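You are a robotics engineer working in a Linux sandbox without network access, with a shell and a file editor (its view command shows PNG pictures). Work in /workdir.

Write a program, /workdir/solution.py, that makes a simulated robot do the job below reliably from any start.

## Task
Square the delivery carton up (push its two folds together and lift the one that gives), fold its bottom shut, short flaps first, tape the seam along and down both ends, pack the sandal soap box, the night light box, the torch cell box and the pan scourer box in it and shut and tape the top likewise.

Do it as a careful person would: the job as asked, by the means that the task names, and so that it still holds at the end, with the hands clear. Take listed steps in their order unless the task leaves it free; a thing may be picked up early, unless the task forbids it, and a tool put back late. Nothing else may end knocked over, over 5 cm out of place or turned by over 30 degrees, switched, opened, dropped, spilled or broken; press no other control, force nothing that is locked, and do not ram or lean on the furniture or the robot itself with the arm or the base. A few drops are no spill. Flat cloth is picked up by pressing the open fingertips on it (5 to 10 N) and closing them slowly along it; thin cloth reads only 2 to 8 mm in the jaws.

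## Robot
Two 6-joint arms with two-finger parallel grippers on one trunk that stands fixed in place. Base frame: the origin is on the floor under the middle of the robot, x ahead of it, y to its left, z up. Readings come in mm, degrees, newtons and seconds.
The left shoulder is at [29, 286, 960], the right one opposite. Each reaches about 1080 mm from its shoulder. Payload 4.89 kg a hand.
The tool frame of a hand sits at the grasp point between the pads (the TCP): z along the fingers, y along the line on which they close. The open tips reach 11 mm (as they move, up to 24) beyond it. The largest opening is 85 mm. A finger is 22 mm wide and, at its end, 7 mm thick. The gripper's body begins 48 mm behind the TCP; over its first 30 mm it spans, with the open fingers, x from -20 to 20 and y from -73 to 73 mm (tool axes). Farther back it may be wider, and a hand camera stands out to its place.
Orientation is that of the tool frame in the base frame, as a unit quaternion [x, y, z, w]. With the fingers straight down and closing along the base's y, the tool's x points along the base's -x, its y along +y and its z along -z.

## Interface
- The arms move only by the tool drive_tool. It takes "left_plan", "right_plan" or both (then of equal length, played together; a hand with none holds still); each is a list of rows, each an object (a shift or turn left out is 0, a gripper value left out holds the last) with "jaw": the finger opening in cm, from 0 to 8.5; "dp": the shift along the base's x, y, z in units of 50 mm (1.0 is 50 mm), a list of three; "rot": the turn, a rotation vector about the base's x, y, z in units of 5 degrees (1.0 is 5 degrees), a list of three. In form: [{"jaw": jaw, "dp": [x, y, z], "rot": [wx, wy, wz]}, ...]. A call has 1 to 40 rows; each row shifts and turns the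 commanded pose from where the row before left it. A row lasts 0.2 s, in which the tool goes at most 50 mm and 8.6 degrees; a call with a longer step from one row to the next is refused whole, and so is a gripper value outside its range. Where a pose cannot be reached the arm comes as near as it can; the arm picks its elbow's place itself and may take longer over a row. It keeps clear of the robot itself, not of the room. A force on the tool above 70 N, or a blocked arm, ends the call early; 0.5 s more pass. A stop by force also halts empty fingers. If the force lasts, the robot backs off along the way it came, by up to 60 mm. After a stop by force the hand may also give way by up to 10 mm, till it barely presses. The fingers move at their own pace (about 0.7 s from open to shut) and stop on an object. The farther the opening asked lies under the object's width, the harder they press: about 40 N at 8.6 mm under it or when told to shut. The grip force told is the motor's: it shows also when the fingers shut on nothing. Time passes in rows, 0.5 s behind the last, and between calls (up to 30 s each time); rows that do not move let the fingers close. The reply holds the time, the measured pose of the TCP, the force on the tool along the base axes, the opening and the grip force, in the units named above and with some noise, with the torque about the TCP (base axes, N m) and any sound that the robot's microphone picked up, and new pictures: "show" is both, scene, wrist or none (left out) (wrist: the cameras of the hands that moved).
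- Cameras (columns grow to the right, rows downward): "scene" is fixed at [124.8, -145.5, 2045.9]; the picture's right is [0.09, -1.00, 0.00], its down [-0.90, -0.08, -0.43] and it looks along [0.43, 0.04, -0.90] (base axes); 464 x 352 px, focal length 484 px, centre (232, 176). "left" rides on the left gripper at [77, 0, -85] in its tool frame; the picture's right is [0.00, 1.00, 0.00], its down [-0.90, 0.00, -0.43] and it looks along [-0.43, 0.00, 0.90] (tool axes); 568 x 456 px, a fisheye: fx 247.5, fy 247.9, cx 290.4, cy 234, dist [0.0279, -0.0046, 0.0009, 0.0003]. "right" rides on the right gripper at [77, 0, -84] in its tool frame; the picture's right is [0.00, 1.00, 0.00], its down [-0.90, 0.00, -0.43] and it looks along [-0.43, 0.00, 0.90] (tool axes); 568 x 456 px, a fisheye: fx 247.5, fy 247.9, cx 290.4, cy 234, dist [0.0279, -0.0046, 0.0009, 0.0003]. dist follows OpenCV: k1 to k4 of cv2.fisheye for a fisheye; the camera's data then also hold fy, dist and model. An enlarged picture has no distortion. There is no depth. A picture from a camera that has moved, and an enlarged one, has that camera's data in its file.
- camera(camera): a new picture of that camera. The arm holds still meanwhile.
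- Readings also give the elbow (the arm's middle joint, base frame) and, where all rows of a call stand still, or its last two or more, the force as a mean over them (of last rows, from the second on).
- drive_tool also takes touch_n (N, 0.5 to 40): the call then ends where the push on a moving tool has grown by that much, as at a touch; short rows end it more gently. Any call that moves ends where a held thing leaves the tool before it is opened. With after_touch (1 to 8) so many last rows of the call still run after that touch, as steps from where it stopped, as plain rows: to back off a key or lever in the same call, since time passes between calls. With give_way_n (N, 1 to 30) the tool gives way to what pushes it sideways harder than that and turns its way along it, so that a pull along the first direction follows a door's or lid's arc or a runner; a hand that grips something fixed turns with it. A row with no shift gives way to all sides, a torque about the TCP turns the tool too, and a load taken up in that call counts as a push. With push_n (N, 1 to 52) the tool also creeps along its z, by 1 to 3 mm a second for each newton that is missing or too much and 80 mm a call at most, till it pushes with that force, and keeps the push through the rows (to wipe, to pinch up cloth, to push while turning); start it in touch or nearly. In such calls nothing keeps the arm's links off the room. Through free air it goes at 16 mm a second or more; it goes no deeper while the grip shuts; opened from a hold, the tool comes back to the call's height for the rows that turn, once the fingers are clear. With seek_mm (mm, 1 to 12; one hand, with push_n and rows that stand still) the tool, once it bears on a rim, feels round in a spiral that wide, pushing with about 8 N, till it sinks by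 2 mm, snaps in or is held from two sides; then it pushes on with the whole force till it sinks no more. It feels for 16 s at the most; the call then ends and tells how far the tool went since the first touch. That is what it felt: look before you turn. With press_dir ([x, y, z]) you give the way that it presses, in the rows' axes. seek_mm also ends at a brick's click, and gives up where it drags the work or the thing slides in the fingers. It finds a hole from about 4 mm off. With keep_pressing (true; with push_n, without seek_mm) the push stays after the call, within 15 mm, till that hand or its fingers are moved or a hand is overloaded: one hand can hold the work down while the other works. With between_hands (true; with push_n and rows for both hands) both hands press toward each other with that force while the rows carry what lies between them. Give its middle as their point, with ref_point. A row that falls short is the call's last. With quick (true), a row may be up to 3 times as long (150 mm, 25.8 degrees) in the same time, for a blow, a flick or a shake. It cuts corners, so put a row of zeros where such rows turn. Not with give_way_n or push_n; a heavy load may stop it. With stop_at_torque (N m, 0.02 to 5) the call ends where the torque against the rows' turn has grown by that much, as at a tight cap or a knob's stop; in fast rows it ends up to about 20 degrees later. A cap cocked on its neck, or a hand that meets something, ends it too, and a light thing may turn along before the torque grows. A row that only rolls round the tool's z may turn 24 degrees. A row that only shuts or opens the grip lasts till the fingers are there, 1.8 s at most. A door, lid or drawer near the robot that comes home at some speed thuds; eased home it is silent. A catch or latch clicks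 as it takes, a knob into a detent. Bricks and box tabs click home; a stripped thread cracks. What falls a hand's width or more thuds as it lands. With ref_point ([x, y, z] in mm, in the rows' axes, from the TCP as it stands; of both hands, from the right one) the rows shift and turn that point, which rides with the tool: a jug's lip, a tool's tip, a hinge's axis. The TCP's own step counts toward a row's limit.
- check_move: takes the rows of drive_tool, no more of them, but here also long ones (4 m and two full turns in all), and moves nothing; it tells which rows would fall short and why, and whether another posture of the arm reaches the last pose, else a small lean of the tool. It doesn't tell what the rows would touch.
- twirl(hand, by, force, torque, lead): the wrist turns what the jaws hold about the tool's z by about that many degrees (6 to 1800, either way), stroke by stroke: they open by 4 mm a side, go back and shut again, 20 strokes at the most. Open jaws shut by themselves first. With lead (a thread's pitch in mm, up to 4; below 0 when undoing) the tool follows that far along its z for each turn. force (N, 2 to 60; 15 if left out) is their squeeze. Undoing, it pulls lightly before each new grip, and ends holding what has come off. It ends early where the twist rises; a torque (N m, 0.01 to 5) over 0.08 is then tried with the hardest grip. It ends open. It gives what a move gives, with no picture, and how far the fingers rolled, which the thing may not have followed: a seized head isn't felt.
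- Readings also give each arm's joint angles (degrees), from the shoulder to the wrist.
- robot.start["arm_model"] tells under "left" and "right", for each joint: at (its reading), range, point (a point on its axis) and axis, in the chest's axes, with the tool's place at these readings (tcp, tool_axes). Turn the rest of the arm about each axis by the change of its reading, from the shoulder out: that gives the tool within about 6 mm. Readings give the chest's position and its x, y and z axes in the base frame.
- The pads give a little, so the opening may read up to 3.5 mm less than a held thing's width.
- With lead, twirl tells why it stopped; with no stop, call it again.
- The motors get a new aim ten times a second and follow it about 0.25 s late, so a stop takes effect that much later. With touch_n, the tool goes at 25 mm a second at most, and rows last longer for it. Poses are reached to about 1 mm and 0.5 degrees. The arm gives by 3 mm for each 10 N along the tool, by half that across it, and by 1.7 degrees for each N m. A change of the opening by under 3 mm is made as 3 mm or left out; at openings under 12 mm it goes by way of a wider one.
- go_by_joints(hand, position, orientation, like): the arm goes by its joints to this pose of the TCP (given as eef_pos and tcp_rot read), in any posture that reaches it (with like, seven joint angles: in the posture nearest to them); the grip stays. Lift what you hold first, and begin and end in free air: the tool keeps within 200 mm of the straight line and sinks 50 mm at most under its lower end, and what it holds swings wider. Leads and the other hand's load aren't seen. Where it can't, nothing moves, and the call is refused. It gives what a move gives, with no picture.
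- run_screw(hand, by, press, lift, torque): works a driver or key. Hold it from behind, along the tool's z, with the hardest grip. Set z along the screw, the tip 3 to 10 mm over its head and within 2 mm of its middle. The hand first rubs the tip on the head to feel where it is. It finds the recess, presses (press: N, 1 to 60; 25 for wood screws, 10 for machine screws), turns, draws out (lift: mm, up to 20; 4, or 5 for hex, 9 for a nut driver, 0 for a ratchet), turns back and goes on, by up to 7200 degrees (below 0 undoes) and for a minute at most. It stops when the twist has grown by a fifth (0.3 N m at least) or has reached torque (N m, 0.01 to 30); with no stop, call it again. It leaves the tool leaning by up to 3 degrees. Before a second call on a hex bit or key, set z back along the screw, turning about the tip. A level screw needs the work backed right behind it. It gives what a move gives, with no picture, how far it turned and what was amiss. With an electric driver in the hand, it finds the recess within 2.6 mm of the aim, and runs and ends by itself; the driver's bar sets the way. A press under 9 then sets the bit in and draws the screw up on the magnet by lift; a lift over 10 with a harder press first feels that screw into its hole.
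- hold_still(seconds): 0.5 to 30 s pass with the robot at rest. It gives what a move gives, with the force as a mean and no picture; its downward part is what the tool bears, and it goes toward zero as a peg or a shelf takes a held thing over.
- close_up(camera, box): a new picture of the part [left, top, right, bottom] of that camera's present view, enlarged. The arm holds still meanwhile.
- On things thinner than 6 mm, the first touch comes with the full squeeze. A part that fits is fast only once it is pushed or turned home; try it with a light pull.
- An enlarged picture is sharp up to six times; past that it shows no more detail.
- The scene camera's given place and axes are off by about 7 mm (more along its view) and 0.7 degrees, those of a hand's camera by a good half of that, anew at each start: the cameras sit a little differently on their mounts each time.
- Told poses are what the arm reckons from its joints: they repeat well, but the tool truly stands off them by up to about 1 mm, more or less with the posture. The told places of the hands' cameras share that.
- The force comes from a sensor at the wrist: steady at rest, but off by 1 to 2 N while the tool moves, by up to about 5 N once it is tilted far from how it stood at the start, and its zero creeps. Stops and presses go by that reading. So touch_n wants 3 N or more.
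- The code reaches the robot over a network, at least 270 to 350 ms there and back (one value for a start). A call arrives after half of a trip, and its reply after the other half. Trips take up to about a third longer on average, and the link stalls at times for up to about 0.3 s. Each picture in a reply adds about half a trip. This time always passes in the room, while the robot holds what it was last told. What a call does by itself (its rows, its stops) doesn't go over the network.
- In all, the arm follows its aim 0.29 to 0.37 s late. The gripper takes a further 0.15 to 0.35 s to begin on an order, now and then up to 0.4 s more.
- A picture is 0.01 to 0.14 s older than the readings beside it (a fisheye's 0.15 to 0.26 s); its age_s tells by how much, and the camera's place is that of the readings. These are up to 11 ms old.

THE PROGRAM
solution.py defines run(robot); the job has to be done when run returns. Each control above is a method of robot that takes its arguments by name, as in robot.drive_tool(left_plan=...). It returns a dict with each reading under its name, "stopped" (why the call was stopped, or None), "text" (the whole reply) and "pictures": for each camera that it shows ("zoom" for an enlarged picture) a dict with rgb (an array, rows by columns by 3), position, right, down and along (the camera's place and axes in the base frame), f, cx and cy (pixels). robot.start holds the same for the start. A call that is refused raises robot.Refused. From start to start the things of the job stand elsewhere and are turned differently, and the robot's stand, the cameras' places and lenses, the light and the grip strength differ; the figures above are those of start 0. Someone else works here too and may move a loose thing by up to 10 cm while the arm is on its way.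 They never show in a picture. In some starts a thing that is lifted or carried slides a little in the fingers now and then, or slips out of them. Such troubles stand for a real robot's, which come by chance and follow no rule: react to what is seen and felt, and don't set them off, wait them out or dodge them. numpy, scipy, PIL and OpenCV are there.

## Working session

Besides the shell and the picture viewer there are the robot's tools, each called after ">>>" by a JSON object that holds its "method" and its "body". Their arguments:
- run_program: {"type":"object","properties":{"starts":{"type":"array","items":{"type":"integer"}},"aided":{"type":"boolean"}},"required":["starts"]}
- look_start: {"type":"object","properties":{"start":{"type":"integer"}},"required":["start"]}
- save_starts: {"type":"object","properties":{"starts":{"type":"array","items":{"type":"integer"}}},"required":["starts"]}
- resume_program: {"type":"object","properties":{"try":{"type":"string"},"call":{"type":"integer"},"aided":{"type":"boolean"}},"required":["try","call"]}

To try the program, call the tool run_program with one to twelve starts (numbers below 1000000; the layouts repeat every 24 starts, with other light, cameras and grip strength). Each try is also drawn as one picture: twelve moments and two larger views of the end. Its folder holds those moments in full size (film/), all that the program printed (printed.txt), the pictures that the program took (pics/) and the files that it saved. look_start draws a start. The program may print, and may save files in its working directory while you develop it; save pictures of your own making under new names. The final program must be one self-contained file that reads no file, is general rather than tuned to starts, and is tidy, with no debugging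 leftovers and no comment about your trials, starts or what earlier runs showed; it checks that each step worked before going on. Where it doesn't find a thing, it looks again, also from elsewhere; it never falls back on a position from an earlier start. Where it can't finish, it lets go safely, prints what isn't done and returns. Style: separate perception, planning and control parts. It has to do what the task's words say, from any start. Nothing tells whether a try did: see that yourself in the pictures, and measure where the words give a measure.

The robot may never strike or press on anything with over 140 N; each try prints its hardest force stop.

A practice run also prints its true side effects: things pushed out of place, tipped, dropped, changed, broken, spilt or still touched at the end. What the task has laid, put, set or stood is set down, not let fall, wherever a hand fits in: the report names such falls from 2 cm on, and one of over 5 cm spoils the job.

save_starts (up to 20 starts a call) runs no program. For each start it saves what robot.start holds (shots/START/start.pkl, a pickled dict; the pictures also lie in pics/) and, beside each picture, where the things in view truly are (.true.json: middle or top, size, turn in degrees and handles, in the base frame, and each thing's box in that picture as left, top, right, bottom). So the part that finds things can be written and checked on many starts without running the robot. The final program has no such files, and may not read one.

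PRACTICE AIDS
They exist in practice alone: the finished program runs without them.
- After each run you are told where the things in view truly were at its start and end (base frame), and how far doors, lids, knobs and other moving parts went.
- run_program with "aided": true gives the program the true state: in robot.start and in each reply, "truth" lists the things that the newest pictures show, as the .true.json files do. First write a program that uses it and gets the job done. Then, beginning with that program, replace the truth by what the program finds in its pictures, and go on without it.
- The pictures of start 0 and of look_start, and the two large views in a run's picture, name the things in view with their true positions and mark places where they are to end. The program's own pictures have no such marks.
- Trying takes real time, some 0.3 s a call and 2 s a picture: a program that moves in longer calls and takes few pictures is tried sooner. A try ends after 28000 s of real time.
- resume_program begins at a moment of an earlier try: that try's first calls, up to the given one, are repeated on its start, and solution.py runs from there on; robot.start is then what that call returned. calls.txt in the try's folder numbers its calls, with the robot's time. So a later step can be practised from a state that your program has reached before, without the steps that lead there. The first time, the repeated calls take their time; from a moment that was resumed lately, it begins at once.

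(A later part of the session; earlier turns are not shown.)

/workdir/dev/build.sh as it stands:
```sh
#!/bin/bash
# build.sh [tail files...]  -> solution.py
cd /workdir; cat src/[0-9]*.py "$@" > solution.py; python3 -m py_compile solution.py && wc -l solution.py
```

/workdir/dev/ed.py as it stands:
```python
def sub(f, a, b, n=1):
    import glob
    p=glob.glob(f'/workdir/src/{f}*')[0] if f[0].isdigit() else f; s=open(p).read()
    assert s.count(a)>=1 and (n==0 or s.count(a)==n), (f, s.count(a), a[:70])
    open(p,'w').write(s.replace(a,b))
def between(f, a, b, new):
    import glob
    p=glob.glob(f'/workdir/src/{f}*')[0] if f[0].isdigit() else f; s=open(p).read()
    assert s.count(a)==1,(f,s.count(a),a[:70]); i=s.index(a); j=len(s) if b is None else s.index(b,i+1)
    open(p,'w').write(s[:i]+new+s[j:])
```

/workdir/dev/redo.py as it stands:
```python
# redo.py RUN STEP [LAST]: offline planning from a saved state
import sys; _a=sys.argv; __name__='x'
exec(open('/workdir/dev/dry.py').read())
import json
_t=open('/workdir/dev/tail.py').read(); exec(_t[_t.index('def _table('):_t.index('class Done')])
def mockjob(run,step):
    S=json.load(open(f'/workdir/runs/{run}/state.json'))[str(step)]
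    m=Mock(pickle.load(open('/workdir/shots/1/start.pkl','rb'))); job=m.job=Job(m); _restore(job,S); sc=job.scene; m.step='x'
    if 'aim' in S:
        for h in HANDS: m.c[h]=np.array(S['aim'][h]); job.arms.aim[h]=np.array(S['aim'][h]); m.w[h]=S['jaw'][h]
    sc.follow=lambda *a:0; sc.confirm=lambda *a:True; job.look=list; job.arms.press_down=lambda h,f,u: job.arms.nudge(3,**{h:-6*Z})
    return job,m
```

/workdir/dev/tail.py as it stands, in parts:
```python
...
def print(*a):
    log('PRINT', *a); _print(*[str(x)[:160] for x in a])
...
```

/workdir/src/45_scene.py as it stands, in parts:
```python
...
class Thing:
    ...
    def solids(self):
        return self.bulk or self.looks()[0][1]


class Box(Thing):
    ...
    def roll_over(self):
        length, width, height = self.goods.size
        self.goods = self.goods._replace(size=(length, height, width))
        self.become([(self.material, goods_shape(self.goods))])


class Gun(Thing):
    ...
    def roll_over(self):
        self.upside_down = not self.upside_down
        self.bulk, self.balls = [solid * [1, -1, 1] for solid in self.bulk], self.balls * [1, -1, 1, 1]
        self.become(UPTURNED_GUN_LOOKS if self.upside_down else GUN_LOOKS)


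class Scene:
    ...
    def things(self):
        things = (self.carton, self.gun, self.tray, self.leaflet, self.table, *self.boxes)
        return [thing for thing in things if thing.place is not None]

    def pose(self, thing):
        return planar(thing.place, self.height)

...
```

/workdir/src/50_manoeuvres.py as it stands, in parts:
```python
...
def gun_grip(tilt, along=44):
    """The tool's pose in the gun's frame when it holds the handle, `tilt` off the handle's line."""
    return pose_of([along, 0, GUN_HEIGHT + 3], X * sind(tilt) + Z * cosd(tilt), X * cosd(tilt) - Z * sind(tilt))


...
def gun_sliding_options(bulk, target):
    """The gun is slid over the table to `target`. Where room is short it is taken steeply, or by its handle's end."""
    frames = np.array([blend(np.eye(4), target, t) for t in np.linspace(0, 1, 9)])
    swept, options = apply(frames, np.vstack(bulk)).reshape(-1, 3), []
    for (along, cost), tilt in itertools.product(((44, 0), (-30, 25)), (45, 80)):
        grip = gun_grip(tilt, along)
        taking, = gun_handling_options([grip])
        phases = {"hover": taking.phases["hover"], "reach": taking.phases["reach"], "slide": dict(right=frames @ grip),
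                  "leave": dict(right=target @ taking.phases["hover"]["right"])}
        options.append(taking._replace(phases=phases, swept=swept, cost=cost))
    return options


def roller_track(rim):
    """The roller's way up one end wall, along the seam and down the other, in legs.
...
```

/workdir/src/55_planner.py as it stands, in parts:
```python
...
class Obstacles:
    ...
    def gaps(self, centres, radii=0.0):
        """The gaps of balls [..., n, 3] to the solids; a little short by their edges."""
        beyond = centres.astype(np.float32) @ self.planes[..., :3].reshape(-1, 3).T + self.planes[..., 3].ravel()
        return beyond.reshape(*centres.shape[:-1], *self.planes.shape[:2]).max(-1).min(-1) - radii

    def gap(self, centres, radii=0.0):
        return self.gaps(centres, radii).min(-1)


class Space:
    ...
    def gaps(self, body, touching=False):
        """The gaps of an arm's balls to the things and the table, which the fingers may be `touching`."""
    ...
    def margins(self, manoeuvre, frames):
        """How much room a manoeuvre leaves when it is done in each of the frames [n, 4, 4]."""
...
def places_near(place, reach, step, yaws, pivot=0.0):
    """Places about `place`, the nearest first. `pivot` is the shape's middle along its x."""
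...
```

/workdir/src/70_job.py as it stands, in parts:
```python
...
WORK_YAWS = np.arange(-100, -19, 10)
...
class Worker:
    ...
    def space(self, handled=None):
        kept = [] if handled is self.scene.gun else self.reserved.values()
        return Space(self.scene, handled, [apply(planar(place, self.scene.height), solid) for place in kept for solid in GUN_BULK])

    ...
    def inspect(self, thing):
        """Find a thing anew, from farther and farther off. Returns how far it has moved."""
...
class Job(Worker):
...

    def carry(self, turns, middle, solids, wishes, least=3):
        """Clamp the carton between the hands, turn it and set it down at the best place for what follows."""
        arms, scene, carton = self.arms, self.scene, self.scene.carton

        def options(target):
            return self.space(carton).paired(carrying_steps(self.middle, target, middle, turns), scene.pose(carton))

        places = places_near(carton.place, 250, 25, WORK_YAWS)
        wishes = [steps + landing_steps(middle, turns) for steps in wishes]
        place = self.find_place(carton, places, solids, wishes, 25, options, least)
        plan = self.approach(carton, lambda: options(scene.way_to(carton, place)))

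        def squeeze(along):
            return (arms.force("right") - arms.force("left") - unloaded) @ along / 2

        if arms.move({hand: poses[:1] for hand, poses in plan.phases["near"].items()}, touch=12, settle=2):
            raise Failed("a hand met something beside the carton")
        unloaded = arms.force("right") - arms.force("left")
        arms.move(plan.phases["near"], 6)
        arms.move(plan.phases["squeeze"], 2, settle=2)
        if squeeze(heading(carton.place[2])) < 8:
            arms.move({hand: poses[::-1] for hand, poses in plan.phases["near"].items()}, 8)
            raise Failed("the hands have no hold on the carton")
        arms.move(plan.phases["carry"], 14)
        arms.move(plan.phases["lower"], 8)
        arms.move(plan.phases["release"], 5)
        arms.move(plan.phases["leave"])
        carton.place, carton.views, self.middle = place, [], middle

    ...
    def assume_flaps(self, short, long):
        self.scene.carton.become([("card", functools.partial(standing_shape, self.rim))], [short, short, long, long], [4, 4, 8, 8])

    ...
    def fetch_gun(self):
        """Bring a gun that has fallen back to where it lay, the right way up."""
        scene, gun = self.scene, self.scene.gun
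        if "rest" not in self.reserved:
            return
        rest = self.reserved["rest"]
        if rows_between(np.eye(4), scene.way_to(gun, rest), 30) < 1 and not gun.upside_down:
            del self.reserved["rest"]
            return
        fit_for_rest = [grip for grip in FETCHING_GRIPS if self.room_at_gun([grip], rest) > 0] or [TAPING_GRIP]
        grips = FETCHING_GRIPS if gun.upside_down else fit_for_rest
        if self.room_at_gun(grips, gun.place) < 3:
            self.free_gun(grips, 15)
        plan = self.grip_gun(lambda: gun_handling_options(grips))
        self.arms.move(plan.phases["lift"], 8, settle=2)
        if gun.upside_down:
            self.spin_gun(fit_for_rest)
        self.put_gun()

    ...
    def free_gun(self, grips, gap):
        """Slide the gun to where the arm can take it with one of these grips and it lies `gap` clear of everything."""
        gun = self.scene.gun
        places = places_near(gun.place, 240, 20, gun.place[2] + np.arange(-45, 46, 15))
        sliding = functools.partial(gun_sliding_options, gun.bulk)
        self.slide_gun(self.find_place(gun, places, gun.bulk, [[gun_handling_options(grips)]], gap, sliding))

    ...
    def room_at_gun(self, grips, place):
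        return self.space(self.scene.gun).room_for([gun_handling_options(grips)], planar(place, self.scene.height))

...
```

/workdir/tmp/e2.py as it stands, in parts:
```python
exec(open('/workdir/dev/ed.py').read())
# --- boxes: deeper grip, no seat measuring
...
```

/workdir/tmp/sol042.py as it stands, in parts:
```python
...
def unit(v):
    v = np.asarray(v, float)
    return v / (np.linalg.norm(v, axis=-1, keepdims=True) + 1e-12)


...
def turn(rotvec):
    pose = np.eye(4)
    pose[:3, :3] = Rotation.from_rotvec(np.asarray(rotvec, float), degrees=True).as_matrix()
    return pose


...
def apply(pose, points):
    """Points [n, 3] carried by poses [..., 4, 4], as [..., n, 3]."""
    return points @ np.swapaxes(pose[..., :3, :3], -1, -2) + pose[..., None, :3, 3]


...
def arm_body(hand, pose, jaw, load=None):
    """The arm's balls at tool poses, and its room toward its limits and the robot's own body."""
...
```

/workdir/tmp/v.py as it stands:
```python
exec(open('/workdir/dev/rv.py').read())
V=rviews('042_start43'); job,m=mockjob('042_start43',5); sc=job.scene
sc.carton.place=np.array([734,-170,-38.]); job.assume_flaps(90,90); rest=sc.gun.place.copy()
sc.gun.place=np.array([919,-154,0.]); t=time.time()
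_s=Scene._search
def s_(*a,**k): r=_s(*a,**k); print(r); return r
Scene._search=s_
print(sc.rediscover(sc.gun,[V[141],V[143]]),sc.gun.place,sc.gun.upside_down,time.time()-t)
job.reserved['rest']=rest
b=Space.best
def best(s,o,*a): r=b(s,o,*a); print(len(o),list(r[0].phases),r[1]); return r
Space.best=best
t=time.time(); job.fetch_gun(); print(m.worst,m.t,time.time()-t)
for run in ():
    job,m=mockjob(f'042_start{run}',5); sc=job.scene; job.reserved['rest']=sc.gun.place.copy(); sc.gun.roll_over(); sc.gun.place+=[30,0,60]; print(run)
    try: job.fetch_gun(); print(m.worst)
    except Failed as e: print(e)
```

```bash
cd /workdir && cat src/30_shapes.py src/60_control.py; cat dev/rv.py dev/mk.sh dev/tail.py
```

```text
# ======================================================================================
# The things' shapes: lists of convex solids, in frames that lie on the table
# ======================================================================================
# The carton's frame has x along the seam. Its walls' mid-planes are at +-HALF_LENGTH, +-HALF_WIDTH.
HALF_LENGTH, HALF_WIDTH, HALF_WALL, FLAP, CARD = 112.0, 76.5, 51.0, 75.0, 3.4
RIM_ON_FLAPS = 2 * HALF_WALL + FLAP
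RIM_ON_BOTTOM = 2 * HALF_WALL + CARD / 2
LYING, ON_FLAPS, ON_BOTTOM = 78.0, RIM_ON_FLAPS - HALF_WALL, RIM_ON_BOTTOM - HALF_WALL  # heights of the walls' middle
SHORT_DROP = 4.0  # the short flaps hinge this much nearer to the walls' middle than the long ones
FLAT, STILL_FLAT = 2.0, 15.0  # the short walls' angle as delivered, and up to which it counts as that
FLAT_MIDDLE = 75.0  # the flat carton's frame is under its lower long wall; its middle lies here

Goods = namedtuple("Goods", "name size hue")
SOAP = Goods("sandal soap box", (85, 52, 32), (0.27, 0.55))
NIGHT_LIGHT = Goods("night light box", (118, 42, 36), (0.44, -0.46))
TORCH_CELLS = Goods("torch cell box", (104, 52, 28), (-0.11, -0.10))
SCOURER = Goods("pan scourer box", (95, 50, 38), (-0.67, 0.31))
GOODS = (TORCH_CELLS, NIGHT_LIGHT, SOAP, SCOURER)
TRAY_FLOOR = 4.0

# The gun's frame lies under its handle, with x toward the nose and z up as it lies on its side.
GUN_HEIGHT = 29.0
GUN_ROLLER = np.array([234.0, -35.0, 27.5])
ROLLER_RADIUS = 12.0


def cuboid(xs, ys, zs):
    return grid(xs, ys, zs)


def disc(x, y, radius, zs):
    rim = heading(np.arange(0, 360, 18)) * radius + [x, y, 0]
    return np.vstack([rim + z * Z for z in zs])


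def panel(start, end, across):
    """A piece of card between two points, reaching `across` (a vector) to both sides."""
    face = unit(np.cross(np.subtract(end, start), across)) * CARD / 2
    return np.array([np.add(p, a * across + b * face) for p in (start, end) for a in (-1, 1) for b in (-1, 1)])


def tube_shape(angle):
    """The carton with all flaps straight, lying on a long wall, its short walls at `angle`."""
    opened = min(1.0, sind(angle) * 2)
    half, lift = 110 + 2 * opened, Z * 2 * (1 - opened)
    rise = (150 + 3 * opened) * (X * cosd(angle) + Z * sind(angle)) + 2 * lift
    a, b = Z * CARD / 2 - half * X, Z * CARD / 2 + half * X
    solids = []
    for start, end, drop in ((a, b, 0), (a + rise, b + rise, 0),
                             (a + lift, a + rise, SHORT_DROP), (b, b + rise - lift, SHORT_DROP)):
        inset = unit(end - start) * (3.5 + 1.8 * opened)
        solids += [panel(start, end, HALF_WALL * Y), panel(start + inset, end - inset, (HALF_WALL + FLAP - drop) * Y)]
    return solids


def standing_shape(rim, short_a, short_b, long_a, long_b):
    """The carton upright, its four upper flaps folded inward by these angles."""
    u, v, foot = HALF_LENGTH + CARD / 2, HALF_WIDTH + CARD / 2, rim - 2 * HALF_WALL
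    flap_u, flap_v = HALF_LENGTH - 5.3, HALF_WIDTH - 5.3
    solids = [cuboid((-u, u), (-v, v), (foot, rim)), cuboid((-flap_u, flap_u), (-v, v), (0, foot + 1)),
              cuboid((-u, u), (-flap_v, flap_v), (SHORT_DROP, foot + 5))]
    for inward, angle in ((X, short_a), (-X, short_b), (Y, long_a), (-Y, long_b)):
        is_short = inward[0] != 0
        hinge = -inward * [HALF_LENGTH, HALF_WIDTH, 0] + Z * (rim - SHORT_DROP * is_short)
        across = np.cross(Z, inward) * (flap_v if is_short else flap_u)
        solids.append(panel(hinge, hinge + FLAP * (Z * cosd(angle) + inward * sind(angle)), across))
    return solids


def lying_shape(open_side):
    """The carton on a long wall with one end shut, the open end toward y * open_side."""
    pose = shift(Z * (HALF_WIDTH + CARD / 2)) @ turn(-90 * open_side * X) @ shift(-Z * (RIM_ON_BOTTOM - HALF_WALL))
    return [apply(pose, solid) for solid in standing_shape(RIM_ON_BOTTOM, 0, 0, 0, 0)]


def goods_shape(goods):
    length, width, height = goods.size
    return [cuboid((-length / 2, length / 2), (-width / 2, width / 2), (TRAY_FLOOR, TRAY_FLOOR + height))]


def leaflet_face(across, up):
    """Points on the leaflet's leaning face: `across` in mm, `up` as a share of its height."""
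    return np.array([(x, -96 + 151 * t, 265 * t) for x in across for t in up])


# The table, and in its frame the wall behind it with the shelf.
TABLE_HALF = np.array([350.0, 600.0])
WALL_AND_SHELF = [cuboid((360, 650), (-1500, 1500), (-700, 1500)), cuboid((130, 650), (-750, 750), (640, 1500))]
TRAY = [cuboid((-80, 80), (-160, 160), (0, 14))]
LEAFLET = [np.vstack([cuboid((-210, 210), (-96, 96), (0,)), leaflet_face((-210, 210), (1,)),
                      cuboid((-210, 210), (96,), (265,))])]
GUN_HANDLE, TAPE_ROLL = cuboid((-56, 69.5), (-8.8, 8.8), (16, 42)), disc(130.4, 25.8, 52, (4, 54))
GUN_RED = [GUN_HANDLE, disc(130.4, 25.8, 36.8, (52.4, 54.4))]
GUN_LOOKS = [("red", GUN_RED), ("roll", [TAPE_ROLL] + GUN_RED)]
# Upside down, its handle lies lower and its plate hides most of the roll.
UPTURNED_GUN_LOOKS = [("red", [GUN_HANDLE - 7 * Z]), ("roll", [TAPE_ROLL[TAPE_ROLL[:, 1] > 35] * [1, -1, 1], GUN_HANDLE - 7 * Z])]
GUN_BALLS = np.array([(-40, 0, 29, 20), (0, 0, 29, 20), (60, 0, 29, 20), (130, 26, 29, 59), (185, -12, 27, 36), (228, -32, 27, 31)], float)
GUN_BULK = [cuboid((-58, 80), (-12, 12), (0, 46)), cuboid((76, 184), (-30, 79), (0, 58)), cuboid((180, 247), (-48, 20), (0, 55))]
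# ======================================================================================
# Control: the arms' moves
# ======================================================================================
class Slipped(Failed):
    """A held thing has left the fingers."""


def rows_between(a, b, step):
    """How many rows of at most `step` mm, and a turn to match, lead from one pose to another."""
    move, rotvec = difference(a, b)
    return max(np.linalg.norm(move) / step, np.linalg.norm(rotvec) / np.clip(step / 4, 3, 8.2))


class Arms:
    """Drives both tools along lists of poses and keeps the latest readings."""

    def __init__(self, robot):
        self.robot, self.reply = robot, robot.start
        self.aim = {hand: self.measured(hand) for hand in HANDS}
        self.jaw = {hand: 85.0 for hand in HANDS}
        self.carrying = set()
        self.sounds = ""

    def measured(self, hand):
        pose = shift(self.reply[f"{hand}_eef_pos"])
        pose[:3, :3] = Rotation.from_quat(self.reply[f"{hand}_tcp_rot"]).as_matrix()
        return pose

    def force(self, hand):
        return np.array(self.reply[f"{hand}_ft_force"], float)

    def width(self, hand):
        return self.reply[f"{hand}_width"]

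    def grips(self, hand):
        return self.reply[f"{hand}_finger_force"] > 5 and self.width(hand) > 12

    def picture(self, camera):
        return self.robot.camera(camera=camera)["pictures"][camera]

    def wait(self, seconds):
        self.reply = self.robot.hold_still(seconds=seconds)

    def set_jaws(self, **jaws):
        self.jaw.update(jaws)
        self.move({hand: self.aim[hand][None] for hand in jaws}, settle=2)

    def nudge(self, step=10, touch=None, **shifts):
        return self.move({hand: moved(self.aim[hand][None], by) for hand, by in shifts.items()}, step, touch, settle=2)

    def move(self, paths, step=25, touch=None, settle=0):
        """Take the hands through their poses, in step with each other. Returns whether a touch ended it."""
        rows, goal_of_row = {hand: [] for hand in paths}, []
        for k in range(max(map(len, paths.values()))):
            goals = {hand: path[min(k, len(path) - 1)] for hand, path in paths.items()}
            count = max(1, math.ceil(max(rows_between(self.aim[hand], goals[hand], step) for hand in paths)))
            for hand, goal in goals.items():
                move, rotvec = difference(self.aim[hand], goal)
                rows[hand] += [self._row(hand, move / count, rotvec / count)] * count
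            self.aim.update(goals)
            goal_of_row += [k] * count
        for hand in paths:
            rows[hand] += [self._row(hand, 0 * Z, 0 * Z)] * settle
        goal_of_row += goal_of_row[-1:] * settle
        for first in range(0, len(goal_of_row), 40):
            stop = self._drive({hand: plan[first:first + 40] for hand, plan in rows.items()}, touch)
            if stop and "held thing left" in stop:
                row, hand = re.search(r"row (\d+) \((\w+) hand", stop).groups()
                if hand in self.carrying:
                    raise Slipped(f"what the {hand} hand held has slipped out")
                k = goal_of_row[min(first + int(row), len(goal_of_row)) - 1]
                return self.move({hand: path[min(k, len(path) - 1):] for hand, path in paths.items()}, step, touch, settle)
            if stop and touch and "changed by" in stop:
                return True
            if stop:
                raise Failed(stop)
        for hand in paths:
            if rows_between(self.aim[hand], self.measured(hand), 30) > 1:
                self.forget_aims()
                raise Failed(f"the {hand} hand did not get where it was sent")
        return False

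    def glide(self, paths, step):
        """Follow a dense way through free air in as few rows as its speed allows."""
        kept, last = [], 0
        for k in range(1, len(paths["left"])):
            if k - 1 > last and max(rows_between(path[last], path[k], step) for path in paths.values()) > 1:
                last = k - 1
                kept.append(last)
        self.move({hand: path[kept + [-1]] for hand, path in paths.items()}, step, settle=2)

    def forget_aims(self, hands=HANDS):
        """Go on from where the tools are, as the robot does after a stop."""
        self.aim.update({hand: self.measured(hand) for hand in hands})

    def press_down(self, hand, force, unloaded):
        """Lower a hand until it presses with about `force`; `unloaded` is the reading in free air. Returns how far it went."""
        top = self.aim[hand][2, 3]
        for _ in range(8):
            missing = force - (self.force(hand) - unloaded)[2]
            if missing < 3:
                return top - self.aim[hand][2, 3]
            self.nudge(3, **{hand: -Z * min(missing / 3, 5)})
        raise Failed(f"the {hand} hand finds nothing firm to press on")

    def _row(self, hand, move, rotvec):
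        return {"jaw": float(self.jaw[hand]) / 10, "dp": (move / 50).tolist(), "rot": (rotvec / 5).tolist()}

    def _drive(self, rows, touch):
        options = {"touch_n": touch} if touch else {}
        self.reply = self.robot.drive_tool(**{f"{hand}_plan": plan for hand, plan in rows.items()}, **options)
        self.sounds += " ".join(re.findall(r"heard:.*", self.reply["text"]))
        stop = self.reply["stopped"] or " ".join(re.findall(r".*out of reach.*", self.reply["text"]))
        if stop:
            self.forget_aims()
        return stop


class Roller:
    """Rolls the gun along legs of its track, pressed on with a steady force.

    The arm is a spring, much softer across the gun than along it, so the roller is sent that much too deep.
    What the force readings show to be amiss is kept as an offset for the legs that follow.
    """
    GIVE_ALONG, GIVE_ACROSS, SAG = 0.45, 1.5, 5.0

    def __init__(self, arms, frame, grip, unloaded):
        """`unloaded` holds the force readings in free air at the first and at the last lean."""
        self.arms, self.frame, self.grip, self.unloaded = arms, frame, grip, unloaded
        self.offset = np.zeros(3)

    def _drive(self, leg, step):
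        """Returns the force at the leg's end, and by how much the arm gives there for each newton."""
        along = leaning(leg.leans - 10, X)
        across = np.cross(-Y, along)
        give = sum(softness * axis * dot(axis, leg.normals)[:, None]
                   for softness, axis in ((self.GIVE_ALONG, along), (self.GIVE_ACROSS, across)))
        sag = self.SAG * across * (sind(leg.leans) - sind(START_LEAN))
        poses = gun_poses(leg._replace(points=leg.points + self.offset - leg.forces * give + sag), self.grip)
        self.arms.move(dict(right=self.frame @ poses), step, settle=3)
        share = (leg.leans[-1, 0] - START_LEAN) / (END_LEAN - START_LEAN)
        load = (self.arms.force("right") - (1 - share) * self.unloaded[0] - share * self.unloaded[1]) @ self.frame[:3, :3]
        normal = leg.normals[-1]
        lodged = max(abs(load @ np.cross(Y, normal)) - 5, 0)  # a roller that drags behind a step must be eased too
        return load @ normal + 2 * lodged, give[-1] @ normal

    def roll(self, leg, step=6, correct=True):
        """Roll one leg and, at its end, set the force right. Returns the force with which it arrived."""
        felt, give = self._drive(leg, step)
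        on_arrival = felt
        for _ in range(6 * correct):
            excess = felt - leg.forces[-1, 0]
            if abs(excess) < 0.15 * leg.forces[-1, 0]:
                break
            self.offset += leg.normals[-1] * np.clip(0.8 * excess * give, -5, 5)
            if np.linalg.norm(self.offset) > 22 or self.arms.width("right") > 27:
                raise Failed("the roller does not meet the carton where it should")
            felt, give = self._drive(Leg(*(part[-1:] for part in leg)), 3)
        return on_arrival


# run views: V=rviews(run); V[call] -> View (call numbers as in log.txt)
import sys; __name__='x'
exec(open('/workdir/dev/redo.py').read())
exec(open('/workdir/dev/plan.py').read().split('\n',2)[2])
import os
def rviews(run):
    S=json.load(open(f'/workdir/runs/{run}/state.json')); S=S[max(S,key=int)]
    cams={k:Camera() for k in S['cams']}
    for k,(m,h) in S['cams'].items(): cams[k].mount,cams[k].table_hue=np.array(m),np.array(h)
    calls=[int(l.split()[0]) for l in open(f'/workdir/runs/{run}/log.txt') if re.match(r'  \d+ cam ',l)]
    files=[f for f in sorted(glob.glob(f'/workdir/runs/{run}/pics/*.png')) if not os.path.basename(f).startswith('000')]
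    files=files[len(files)-len(calls):]
    class L(dict):
        def __missing__(s,c): f=files[calls.index(c)]; s[c]=View(pic(f),cams[f[:-4].split('_')[-1]]); return s[c]
    v=L(); v.calls=calls; return v
def logcalls(run,pat):
    "camera calls that precede log lines matching pat"
    out=[];cur=[];prev=False
    for l in open(f'/workdir/runs/{run}/log.txt'):
        if re.match(r'  \d+ cam ',l): cur=(cur if prev else [])+[int(l.split()[0])]; prev=True
        else:
            prev=False
            if re.search(pat,l): out.append((cur,l))
    return out
def nums(s): return np.array([float(x) for x in re.findall(r'-?\d+\.?\d*',s)])
def gray(a): return cv2.resize(cv2.cvtColor((a*255).astype(np.uint8),cv2.COLOR_GRAY2BGR),None,fx=2,fy=2)
def toolof(v): return v.told@np.linalg.inv(pose_of([77,0,-84.5],Y,[-0.43,0,0.9]))
#!/bin/bash
# mk.sh [-r TRY STEP] [-s STOP_AFTER] [extra tails]
cd /workdir; : > tmp/cfg.py
while [ $# -gt 0 ]; do case $1 in
 -r) python3 - "$2" "$3" >> tmp/cfg.py <<'PY'
import json,sys
S=json.load(open(f'/workdir/runs/{sys.argv[1]}/state.json'))[sys.argv[2]]; S['step']=int(sys.argv[2]); print('RESUME =',repr(S)); sys.stderr.write(f"resume call {S['call']}\n")
PY
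 shift 3;;
 -s) echo "STOP_AFTER = $2" >> tmp/cfg.py; shift 2;;
 *) cat $1 >> tmp/cfg.py; shift;;
esac; done
dev/build.sh dev/tail.py tmp/cfg.py


# ---------------- DEV TAIL ----------------
import json, time, traceback, pickle
np.set_printoptions(precision=1, suppress=True, linewidth=220)
RESUME = None
STOP_AFTER = None
_print = print
_log = None
def log(*a):
    global _log
    if _log is None: _log = open('log.txt', 'w')
    _log.write(' '.join(str(x) for x in a) + '\n'); _log.flush()
def print(*a):
    log('PRINT', *a); _print(*[str(x)[:160] for x in a])
class Proxy:
    def __init__(s, r):
        s.r, s.start, s.Refused, s.n, s.t, s.truth = r, r.start, r.Refused, (RESUME or {}).get('call', 0), 0, {}
    def __getattr__(s, name):
        def call(**kw):
            st = [f.name for f in traceback.extract_stack()[:-1]]
            where = [f for f in traceback.extract_stack()[:-1] if f.name not in ('move', '_drive', 'nudge', 'glide', 'picture', 'look', '<listcomp>', 'set_jaws', 'wait', 'roll', 'press_down')][-1]
            try: rep = getattr(s.r, name)(**kw)
            except s.Refused as e:
                log('  REFUSED', name, e); raise
            s.n += 1
            for t in rep.get('truth') or []: s.truth[t['name']] = t
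            if name in ('camera', 'close_up'):
                log(f'  {s.n} cam {kw["camera"]}'); return rep
            s.t = rep['time_s']
            hands = [h for h in HANDS if f'{h}_plan' in kw] or HANDS
            n = len(kw.get('left_plan') or kw.get('right_plan') or [])
            heard = re.findall(r'heard:.*', rep['text'])
            log(f'  {s.n} t{s.t:.0f} {where.name}:{where.lineno} r{n}', *[f"{h[0].upper()}{np.array(rep[h + '_eef_pos'])} F{np.array(rep[h + '_ft_force'])} w{rep[h + '_width']:.0f}/{rep[h + '_finger_force']:.0f}" for h in hands], *heard, (rep['stopped'] or '')[:70], *re.findall(r'out of reach.*', rep['text']))
            if heard or rep['stopped']: open('texts.txt', 'a').write(f'--- {s.n} {[k for k in rep if not k.startswith(HANDS)]}\n{rep["text"]}\n')
            return rep
        return call
TN = {'carton': 'delivery carton', 'tape gun': 'red tape gun', 'tray': 'picking tray', 'leaflet': 'carton leaflet'}
def _truth(name):
    t = ROBOT.truth.get(TN.get(name, name))
    if t is None: return ''
    return 'TRUE %s' % np.array([*(t['handles'][0] if name == 'tape gun' else t.get('centre', t.get('top'))), t['yaw']])
def _wrap(cls, name, after):
    old = getattr(cls, name)
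    def new(self, *a, **k):
        r = old(self, *a, **k); after(self, r, *a); return r
    setattr(cls, name, new)
_wrap(Scene, '_locate', lambda s, r, th, v: log(f'    locate {th.name} {r[0].values} share {r[0].share:.2f} moved {r[1]:.1f} spread {r[0].spread}', _truth(th.name)))
_wrap(Scene, 'confirm', lambda s, r, th, v: log(f'    confirm {r} {th.place} {th.form}'))
_wrap(Scene, 'discover', lambda s, r, th, *a: log(f'    discover {th.name} {r} {th.place}', _truth(th.name)))
_wrap(Scene, 'correct_height', lambda s, r, *a: log(f'    height {s.height:.1f}', *[f'\n      {t.name} {t.place} {_truth(t.name)}' for t in s.things()]))
_wrap(Worker, 'find_place', lambda s, r, th, *a: log(f'    place for {th.name} {r}'))
_wrap(Roller, '_drive', lambda s, r, leg, *a: log(f'      roller at {leg[0][-1]} lean {leg[2][-1, 0]:.0f} want {leg[3][-1, 0]} felt {r[0]:.1f} offset {s.offset}'))
_gih = gun_in_hand
def gun_in_hand(views, tool, grip):
    g = _gih(views, tool, grip)
    log('    in hand gun', None if g is None else difference(grip, g))
    t = ROBOT.truth.get('red tape gun')
    if t and g is not None: log('      handle seen', (tool @ np.linalg.inv(g) @ [0, 0, GUN_HEIGHT, 1])[:3], 'true', t['handles'][0])
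    return g
_wrap(Scene, 'rediscover', lambda s, r, th, *a: log(f'    rediscover {th.name} {r} {th.place}', getattr(th, 'upside_down', None), getattr(th, 'goods', ''), _truth(th.name)))
_wrap(Scene, 'glance', lambda s, r, things, *a: r and log('    GLANCE', *[f'{t.name} {t.place} {_truth(t.name)}' for t in things]))
def _kind(c):
    sh = c.parts[0][1]
    return 'tube' if sh is tube_shape else 'standing' if callable(sh) else 'flat' if len(sh) == 8 else 'lying'
def _state(job):
    sc = job.scene; L = lambda v: None if v is None else np.asarray(v).tolist()
    return dict(call=ROBOT.n, height=sc.height, table=L(sc.table.place), kind=_kind(sc.carton),
                things=[[L(t.place), L(t.form), L(t.play)] for t in (sc.carton, sc.gun, sc.tray, sc.leaflet, *sc.boxes)],
                cams={k: [L(c.mount), L(c.table_hue)] for k, c in job.cameras.items()}, jaw=job.arms.jaw, aim={h: L(a) for h, a in job.arms.aim.items()},
                reserved={k: L(v) for k, v in job.reserved.items()}, home=L(job.gun_home),
                attrs={k: v for k, v in vars(job).items() if isinstance(v, (int, float, str, bool))})
def _table(t):
    if len(t) == 3: return np.array(t)
    P, half = map(np.array, t)
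    if half[0] > half[1]: P, half = P @ turn(-90 * Z), half[::-1]
    return place_of(P @ shift((min(half[0], 700 - half[0]) - 350) * X))
def _restore(job, S):
    sc = job.scene; sc.height = S['height']; sc.table.place = _table(S['table']); vars(job).update(S['attrs'])
    sc.carton.parts = [('card', {'tube': tube_shape, 'standing': functools.partial(standing_shape, job.rim), 'flat': tube_shape(FLAT), 'lying': lying_shape(1)}[S['kind']])]
    for t, (p, f, pl) in zip((sc.carton, sc.gun, sc.tray, sc.leaflet, *sc.boxes), S['things']):
        t.place, t.form, t.play = None if p is None else np.array(p), np.array(f), np.array(pl)
    for k, (m, h) in S['cams'].items(): job.cameras[k].mount, job.cameras[k].table_hue = np.array(m), np.array(h)
    job.gun_home = None if S.get('home') is None else np.array(S['home'])
    job.arms.jaw.update(S['jaw']); job.reserved = {k: np.array(v) for k, v in S['reserved'].items()}
class Done(Exception): pass
_steps = Job.steps
def _dev_steps(job):
    states, out = {}, []
    if RESUME: _restore(job, RESUME)
    def wrapped(k, name, step):
        def go():
            states.setdefault(k, _state(job)); json.dump(states, open('state.json', 'w'))
            if STOP_AFTER is not None and k > STOP_AFTER: raise Done
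            log(f'== {k} {name} (call {ROBOT.n}, t {ROBOT.t:.0f})')
            step()
        return go
    return [(n, wrapped(k, n, s)) for k, (n, s) in enumerate(_steps(job))][RESUME['step'] if RESUME else 0:]
Job.steps = _dev_steps
_run = run
def run(robot):
    global ROBOT
    ROBOT = Proxy(robot)
    try: _run(ROBOT)
    except Done: log('STOPPED')
    except Exception: log(traceback.format_exc()); _print('CRASH', traceback.format_exc()[-300:])
```

```bash
cd /workdir && cat > tmp/v2.py <<'E'
exec(open('/workdir/dev/rv.py').read())
job,m=mockjob('042_start43',5); sc=job.scene
sc.carton.place=np.array([734,-170,-38.]); job.assume_flaps(90,90); rest=sc.gun.place.copy()
sc.gun.place=np.array([944,-220,132.]); sc.gun.roll_over()
job.reserved['rest']=rest; print(rest, [ (t.name,t.place) for t in sc.things()])
sp=job.space(sc.gun); F=sc.pose(sc.gun)
for o in gun_sliding_options(sc.gun.bulk,np.eye(4)):
    print(sp.margins(o,F[None]), sp.margins(o._replace(swept=None),F[None]), sp.others.gap(apply(F,o.swept)))
    for ph in o.phases:
        b=arm_body('right',F@o.phases[ph]['right'][-1:],50)
        print('   ',ph,b.room,sp.gaps(b,True).min(),sp.gaps(b,True).argmin())
E
OMP_NUM_THREADS=1 python3 tmp/v2.py; ls runs/044*/ ; ls runs/044*/film
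```

```text
[1030.  -456.5   46.1] [('carton', array([ 734., -170.,  -38.])), ('tape gun', array([ 944., -220.,  132.])), ('tray', array([561.4,  80.5,  11.7])), ('leaflet', array([1110.6,   37.7,  -46. ])), ('table', array([942.6, -98.3,  45. ])), ('torch cell box', array([558. , 120. , 194.8])), ('night light box', array([565.8,  40.9,   9.5])), ('sandal soap box', array([589.9, -34.4,  15.2])), ('pan scourer box', array([533.9, 194.1,   8.6]))]
[-95.5] [-95.5] -4.0580444
    hover [-95.5] 40.89569091796875 35
    reach [-72.2] 16.26934814453125 35
    slide [-72.2] 16.26934814453125 35
    leave [-95.5] 40.89569091796875 35
[-48.] [-48.] -4.0580444
    hover [-48.] 29.87664794921875 25
    reach [13.6] 11.208282470703125 26
    slide [13.6] 11.208282470703125 26
    leave [-48.] 29.87664794921875 25
[-143.3] [-143.3] -4.0580444
    hover [-143.3] 76.08778599330357 13
    reach [-119.1] 49.7108154296875 18
    slide [-119.1] 49.7108154296875 18
    leave [-143.3] 76.08778599330357 13
[-49.5] [-49.5] -4.0580444
    hover [-49.5] 55.99395751953125 25
    reach [-48.] 25.97116524832589 12
    slide [-48.] 25.97116524832589 12
    leave [-49.5] 55.99395751953125 25
calls.txt
film
film.png
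log.txt
pics
printed.txt
solution.py
state.json
texts.txt
00_446s.png
01_446s.png
02_446s.png
03_477s.png
04_477s.png
05_477s.png
06_477s.png
07_477s.png
08_477s.png
09_499s.png
10_499s.png
11_499s.png
```

```bash
cd /workdir && python3 - <<'E'
exec(open('/workdir/dev/ed.py').read())
sub('50','''    """The gun is slid over the table to `target`. Where room is short it is taken steeply, or by its handle's end."""''','''    """The gun is slid over the table to `target`. Where room is short it is taken steeply, from ahead or by its handle's end."""''')
sub('50','''    for (along, cost), tilt in itertools.product(((44, 0), (-30, 25)), (45, 80)):
        grip = gun_grip(tilt, along)
''','''    for (along, cost), (tilt, roll) in itertools.product(((44, 0), (-30, 25)), ((45, 0), (80, 0), (80, 180), (105, 180))):
        grip = gun_grip(tilt, along) @ turn(roll * Z)
''')
sub('50','''swept=swept, cost=cost))
    return options


def roller''','''swept=swept, cost=cost + roll / 10))
    return options


def roller''')
E
dev/mk.sh; OMP_NUM_THREADS=1 python3 tmp/v2.py | grep -v '^  '; OMP_NUM_THREADS=1 python3 tmp/v.py 2>&1 | tail -20
```

```text
2411 solution.py
[1030.  -456.5   46.1] [('carton', array([ 734., -170.,  -38.])), ('tape gun', array([ 944., -220.,  132.])), ('tray', array([561.4,  80.5,  11.7])), ('leaflet', array([1110.6,   37.7,  -46. ])), ('table', array([942.6, -98.3,  45. ])), ('torch cell box', array([558. , 120. , 194.8])), ('night light box', array([565.8,  40.9,   9.5])), ('sandal soap box', array([589.9, -34.4,  15.2])), ('pan scourer box', array([533.9, 194.1,   8.6]))]
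[-95.5] [-95.5] -4.0580444
[-48.] [-48.] -4.0580444
[-48.] [-48.] -4.0580444
[-14.1] [-14.1] -4.0580444
[-143.3] [-143.3] -4.0580444
[-49.5] [-49.5] -4.0580444
[-49.5] [-49.5] -4.0580444
[-8.8] [-8.8] -4.0580444
8 ['hover', 'reach', 'slide', 'leave'] -60.779890170824615
8 ['hover', 'reach', 'slide', 'leave'] -14.18682861328125
8 ['hover', 'reach', 'slide', 'leave'] -14.18682861328125
8 ['hover', 'reach', 'slide', 'leave'] -14.18682861328125
8 ['hover', 'reach', 'slide', 'leave'] -14.18682861328125
8 ['hover', 'reach', 'slide', 'leave'] -8.72314453125
8 ['hover', 'reach', 'slide', 'leave'] -48.0
8 ['hover', 'reach', 'slide', 'leave'] -14.18682861328125
8 ['hover', 'reach', 'slide', 'leave'] -14.18682861328125
8 ['hover', 'reach', 'slide', 'leave'] -8.72314453125
8 ['hover', 'reach', 'slide', 'leave'] -14.18682861328125
8 ['hover', 'reach', 'slide', 'leave'] -14.18682861328125
Traceback (most recent call last):
  File "/workdir/tmp/v.py", line 13, in <module>
    t=time.time(); job.fetch_gun(); print(m.worst,m.t,time.time()-t)
                   ~~~~~~~~~~~~~^^
  File "<string>", line 2067, in fetch_gun
  File "<string>", line 2113, in free_gun
  File "<string>", line 1772, in find_place
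x.NoPlace: there is no place to work on the tape gun
```

```bash
cd /workdir && python3 - <<'E'
exec(open('/workdir/dev/ed.py').read())
sub('50','''    for (along, cost), (tilt, roll) in itertools.product(((44, 0), (-30, 25)), ((45, 0), (80, 0), (80, 180), (105, 180))):
        grip = gun_grip(tilt, along) @ turn(roll * Z)
''','''    for along, tilt, cost in ((44, 45, 0), (44, 80, 0), (44, 105, 18), (-30, 45, 25), (-30, 80, 25), (-30, 130, 25)):
        grip = gun_grip(tilt, along) @ turn(180 * (tilt > 90) * Z)
''')
sub('50','cost=cost + roll / 10))','cost=cost))')
E
dev/mk.sh; OMP_NUM_THREADS=1 python3 tmp/v2.py | grep -v '^  '; OMP_NUM_THREADS=1 python3 tmp/v.py 2>&1 | tail -20
```

```text
2411 solution.py
[1030.  -456.5   46.1] [('carton', array([ 734., -170.,  -38.])), ('tape gun', array([ 944., -220.,  132.])), ('tray', array([561.4,  80.5,  11.7])), ('leaflet', array([1110.6,   37.7,  -46. ])), ('table', array([942.6, -98.3,  45. ])), ('torch cell box', array([558. , 120. , 194.8])), ('night light box', array([565.8,  40.9,   9.5])), ('sandal soap box', array([589.9, -34.4,  15.2])), ('pan scourer box', array([533.9, 194.1,   8.6]))]
[-95.5] [-95.5] -4.0580444
[-48.] [-48.] -4.0580444
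[-14.1] [-14.1] -4.0580444
[-143.3] [-143.3] -4.0580444
[-49.5] [-49.5] -4.0580444
[-81.2] [-81.2] -4.0580444
6 ['hover', 'reach', 'slide', 'leave'] -60.779890170824615
6 ['hover', 'reach', 'slide', 'leave'] -14.18682861328125
6 ['hover', 'reach', 'slide', 'leave'] -14.18682861328125
6 ['hover', 'reach', 'slide', 'leave'] -14.18682861328125
6 ['hover', 'reach', 'slide', 'leave'] -14.18682861328125
6 ['hover', 'reach', 'slide', 'leave'] -48.0
6 ['hover', 'reach', 'slide', 'leave'] -48.0
6 ['hover', 'reach', 'slide', 'leave'] -14.18682861328125
6 ['hover', 'reach', 'slide', 'leave'] -14.18682861328125
6 ['hover', 'reach', 'slide', 'leave'] -48.0
6 ['hover', 'reach', 'slide', 'leave'] -14.18682861328125
6 ['hover', 'reach', 'slide', 'leave'] -14.18682861328125
Traceback (most recent call last):
  File "/workdir/tmp/v.py", line 13, in <module>
    t=time.time(); job.fetch_gun(); print(m.worst,m.t,time.time()-t)
                   ~~~~~~~~~~~~~^^
  File "<string>", line 2067, in fetch_gun
  File "<string>", line 2113, in free_gun
  File "<string>", line 1772, in find_place
x.NoPlace: there is no place to work on the tape gun
```

```bash
cd /workdir && python3 - <<'E'
exec(open('/workdir/dev/ed.py').read())
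sub('50','''(-30, 80, 25), (-30, 130, 25)):''','''(-30, 80, 25)):''')
sub('70','''    def carry(self, turns, middle, solids, wishes, least=3):
        """Clamp the carton between the hands, turn it and set it down at the best place for what follows."""''','''    def carry(self, turns, middle, solids, wishes, least=3, aside=0):
        """Clamp the carton between the hands, turn it and set it down at the best place for what follows.

        Of equally good places, that is the nearest to where it stands, shifted by `aside`.
        """''')
sub('70','places = places_near(carton.place, 250, 25, WORK_YAWS)','places = places_near(carton.place + aside, 250, 25, WORK_YAWS)')
sub('70','''        if self.room_at_gun(grips, gun.place) < 3:
            self.free_gun(grips, 15)
        plan = self.grip_gun''','''        apart = (scene.carton.place - gun.place) * (X + Y)
        if self.room_at_gun(grips, gun.place) < 3 and np.linalg.norm(apart) < 300:
            with contextlib.suppress(NoPlace):
                self.carry(0, self.middle, scene.carton.solids(), [[]], aside=350 * unit(apart) - apart)
                self.inspect(scene.carton)
                self.inspect(gun)
        if self.room_at_gun(grips, gun.place) < 3:
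            self.free_gun(grips, 15)
        plan = self.grip_gun''')
E
dev/mk.sh; OMP_NUM_THREADS=1 python3 tmp/v.py 2>&1 | tail -40; cat dev/plan.py dev/redo.py | head -120
```

```text
2420 solution.py
5 ['hover', 'reach', 'slide', 'leave'] -8.888916015625
5 ['hover', 'reach', 'slide', 'leave'] -8.888916015625
5 ['hover', 'reach', 'slide', 'leave'] -8.888916015625
5 ['hover', 'reach', 'slide', 'leave'] -48.0
5 ['hover', 'reach', 'slide', 'leave'] -8.888916015625
5 ['hover', 'reach', 'slide', 'leave'] -8.888916015625
5 ['hover', 'reach', 'slide', 'leave'] -8.888916015625
5 ['hover', 'reach', 'slide', 'leave'] -48.0
5 ['hover', 'reach', 'slide', 'leave'] -8.888916015625
5 ['hover', 'reach', 'slide', 'leave'] -8.888916015625
5 ['hover', 'reach', 'slide', 'leave'] -8.888916015625
5 ['hover', 'reach', 'slide', 'leave'] -16.3646240234375
5 ['hover', 'reach', 'slide', 'leave'] -8.888916015625
5 ['hover', 'reach', 'slide', 'leave'] -8.888916015625
5 ['hover', 'reach', 'slide', 'leave'] -48.0
5 ['hover', 'reach', 'slide', 'leave'] -9.04083251953125
5 ['hover', 'reach', 'slide', 'leave'] -8.888916015625
5 ['hover', 'reach', 'slide', 'leave'] -8.888916015625
5 ['hover', 'reach', 'slide', 'leave'] -8.888916015625
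5 ['hover', 'reach', 'slide', 'leave'] -8.888916015625
5 ['hover', 'reach', 'slide', 'leave'] -8.888916015625
5 ['hover', 'reach', 'slide', 'leave'] -8.888916015625
5 ['hover', 'reach', 'slide', 'leave'] -8.888916015625
5 ['hover', 'reach', 'slide', 'leave'] -48.0
5 ['hover', 'reach', 'slide', 'leave'] -8.888916015625
5 ['hover', 'reach', 'slide', 'leave'] -8.888916015625
5 ['hover', 'reach', 'slide', 'leave'] -8.888916015625
5 ['hover', 'reach', 'slide', 'leave'] -8.888916015625
5 ['hover', 'reach', 'slide', 'leave'] -8.888916015625
5 ['hover', 'reach', 'slide', 'leave'] -8.888916015625
5 ['hover', 'reach', 'slide', 'leave'] -8.888916015625
5 ['hover', 'reach', 'slide', 'leave'] -8.888916015625
Traceback (most recent call last):
  File "/workdir/tmp/v.py", line 13, in <module>
    t=time.time(); job.fetch_gun(); print(m.worst,m.t,time.time()-t)
                   ~~~~~~~~~~~~~^^
  File "<string>", line 2076, in fetch_gun
  File "<string>", line 2122, in free_gun
  File "<string>", line 1772, in find_place
x.NoPlace: there is no place to work on the tape gun
# plan.py N.. : top views of layouts
exec(open('/workdir/dev/lib.py').read())
def scene_of(i):
    table,places=pickle.load(open(f'/workdir/tmp/layout{i}.pkl','rb')); sc=Scene(); sc.height=740
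    sc.table.place=_table(table)
    for x,p in zip([sc.carton,sc.gun,sc.tray,sc.leaflet]+sc.boxes,places): x.place=np.array(p,float)
    return sc
def top(sc,label='',k=.25):
    im=np.full((int(1350*k),int(1800*k),3),255,np.uint8); P=lambda p:np.c_[(800-p[:,1])*k,(1350-p[:,0])*k].astype(np.int32)
    T,h=sc.pose(sc.table),TABLE_HALF; cv2.polylines(im,[cv2.convexHull(P(apply(T,grid((-h[0],h[0]),(-h[1],h[1]),[0]))))],1,(150,150,150))
    for t in sc.things():
        for s in t.solids(): cv2.polylines(im,[cv2.convexHull(P(apply(sc.pose(t),s)))],1,(0,0,200) if t is sc.carton else (200,0,0))
    for y in(420,-420): cv2.circle(im,tuple(P(np.array([[60,y]]))[0].tolist()),8,(0,0,0))
    cv2.putText(im,str(label),(5,20),0,.6,(0,0,0)); return im
if __name__=='__main__' and sys.argv[0].endswith('plan.py'): show([top(scene_of(int(i)),i) for i in sys.argv[1:]],3)
def why(space,man,frame):
    out={}
    def note(k,v):
        if v<out.get(k,(99,))[0]: out[k]=(round(float(v)),name)
    last={}
    for name,ph in man.phases.items():
        n=max(map(len,ph.values())); B={}
        for h in man.jaws:
            P=ph[h] if h in ph else last[h][None]; last[h]=P[-1]; P=P[np.minimum(np.arange(n),len(P)-1)]
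            b=B[h]=arm_body(h,frame@P,man.jaws[h],man.loads.get(h)); r=b.radii+np.pad(LINK_BULGES,(0,len(b.radii)-len(LINK_BULGES)))
            note(h[0]+'room',b.room.min()); note(h[0]+'low',(b.centres[...,2]-r-740)[...,:FINGERS.start].min()); note(h[0]+'own',space.handled.gap(b.centres[...,ARM,:],r[ARM]).min())
            for t in space.scene.things():
                if t is not space.scene.carton: note(h[0]+':'+t.name[:7],Obstacles([apply(space.scene.pose(t),s) for s in t.solids()]).gap(b.centres,r).min())
        if len(B)==2: note('arms',arms_gap(*B.values(),man.slack).min())
    if man.swept is not None: note('swept',space.others.gap(apply(frame,man.swept))+10)
    return {k:v for k,v in out.items() if v[0]<15}
# redo.py RUN STEP [LAST]: offline planning from a saved state
import sys; _a=sys.argv; __name__='x'
exec(open('/workdir/dev/dry.py').read())
import json
_t=open('/workdir/dev/tail.py').read(); exec(_t[_t.index('def _table('):_t.index('class Done')])
def mockjob(run,step):
    S=json.load(open(f'/workdir/runs/{run}/state.json'))[str(step)]
    m=Mock(pickle.load(open('/workdir/shots/1/start.pkl','rb'))); job=m.job=Job(m); _restore(job,S); sc=job.scene; m.step='x'
    if 'aim' in S:
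        for h in HANDS: m.c[h]=np.array(S['aim'][h]); job.arms.aim[h]=np.array(S['aim'][h]); m.w[h]=S['jaw'][h]
    sc.follow=lambda *a:0; sc.confirm=lambda *a:True; job.look=list; job.arms.press_down=lambda h,f,u: job.arms.nudge(3,**{h:-6*Z})
    return job,m
```

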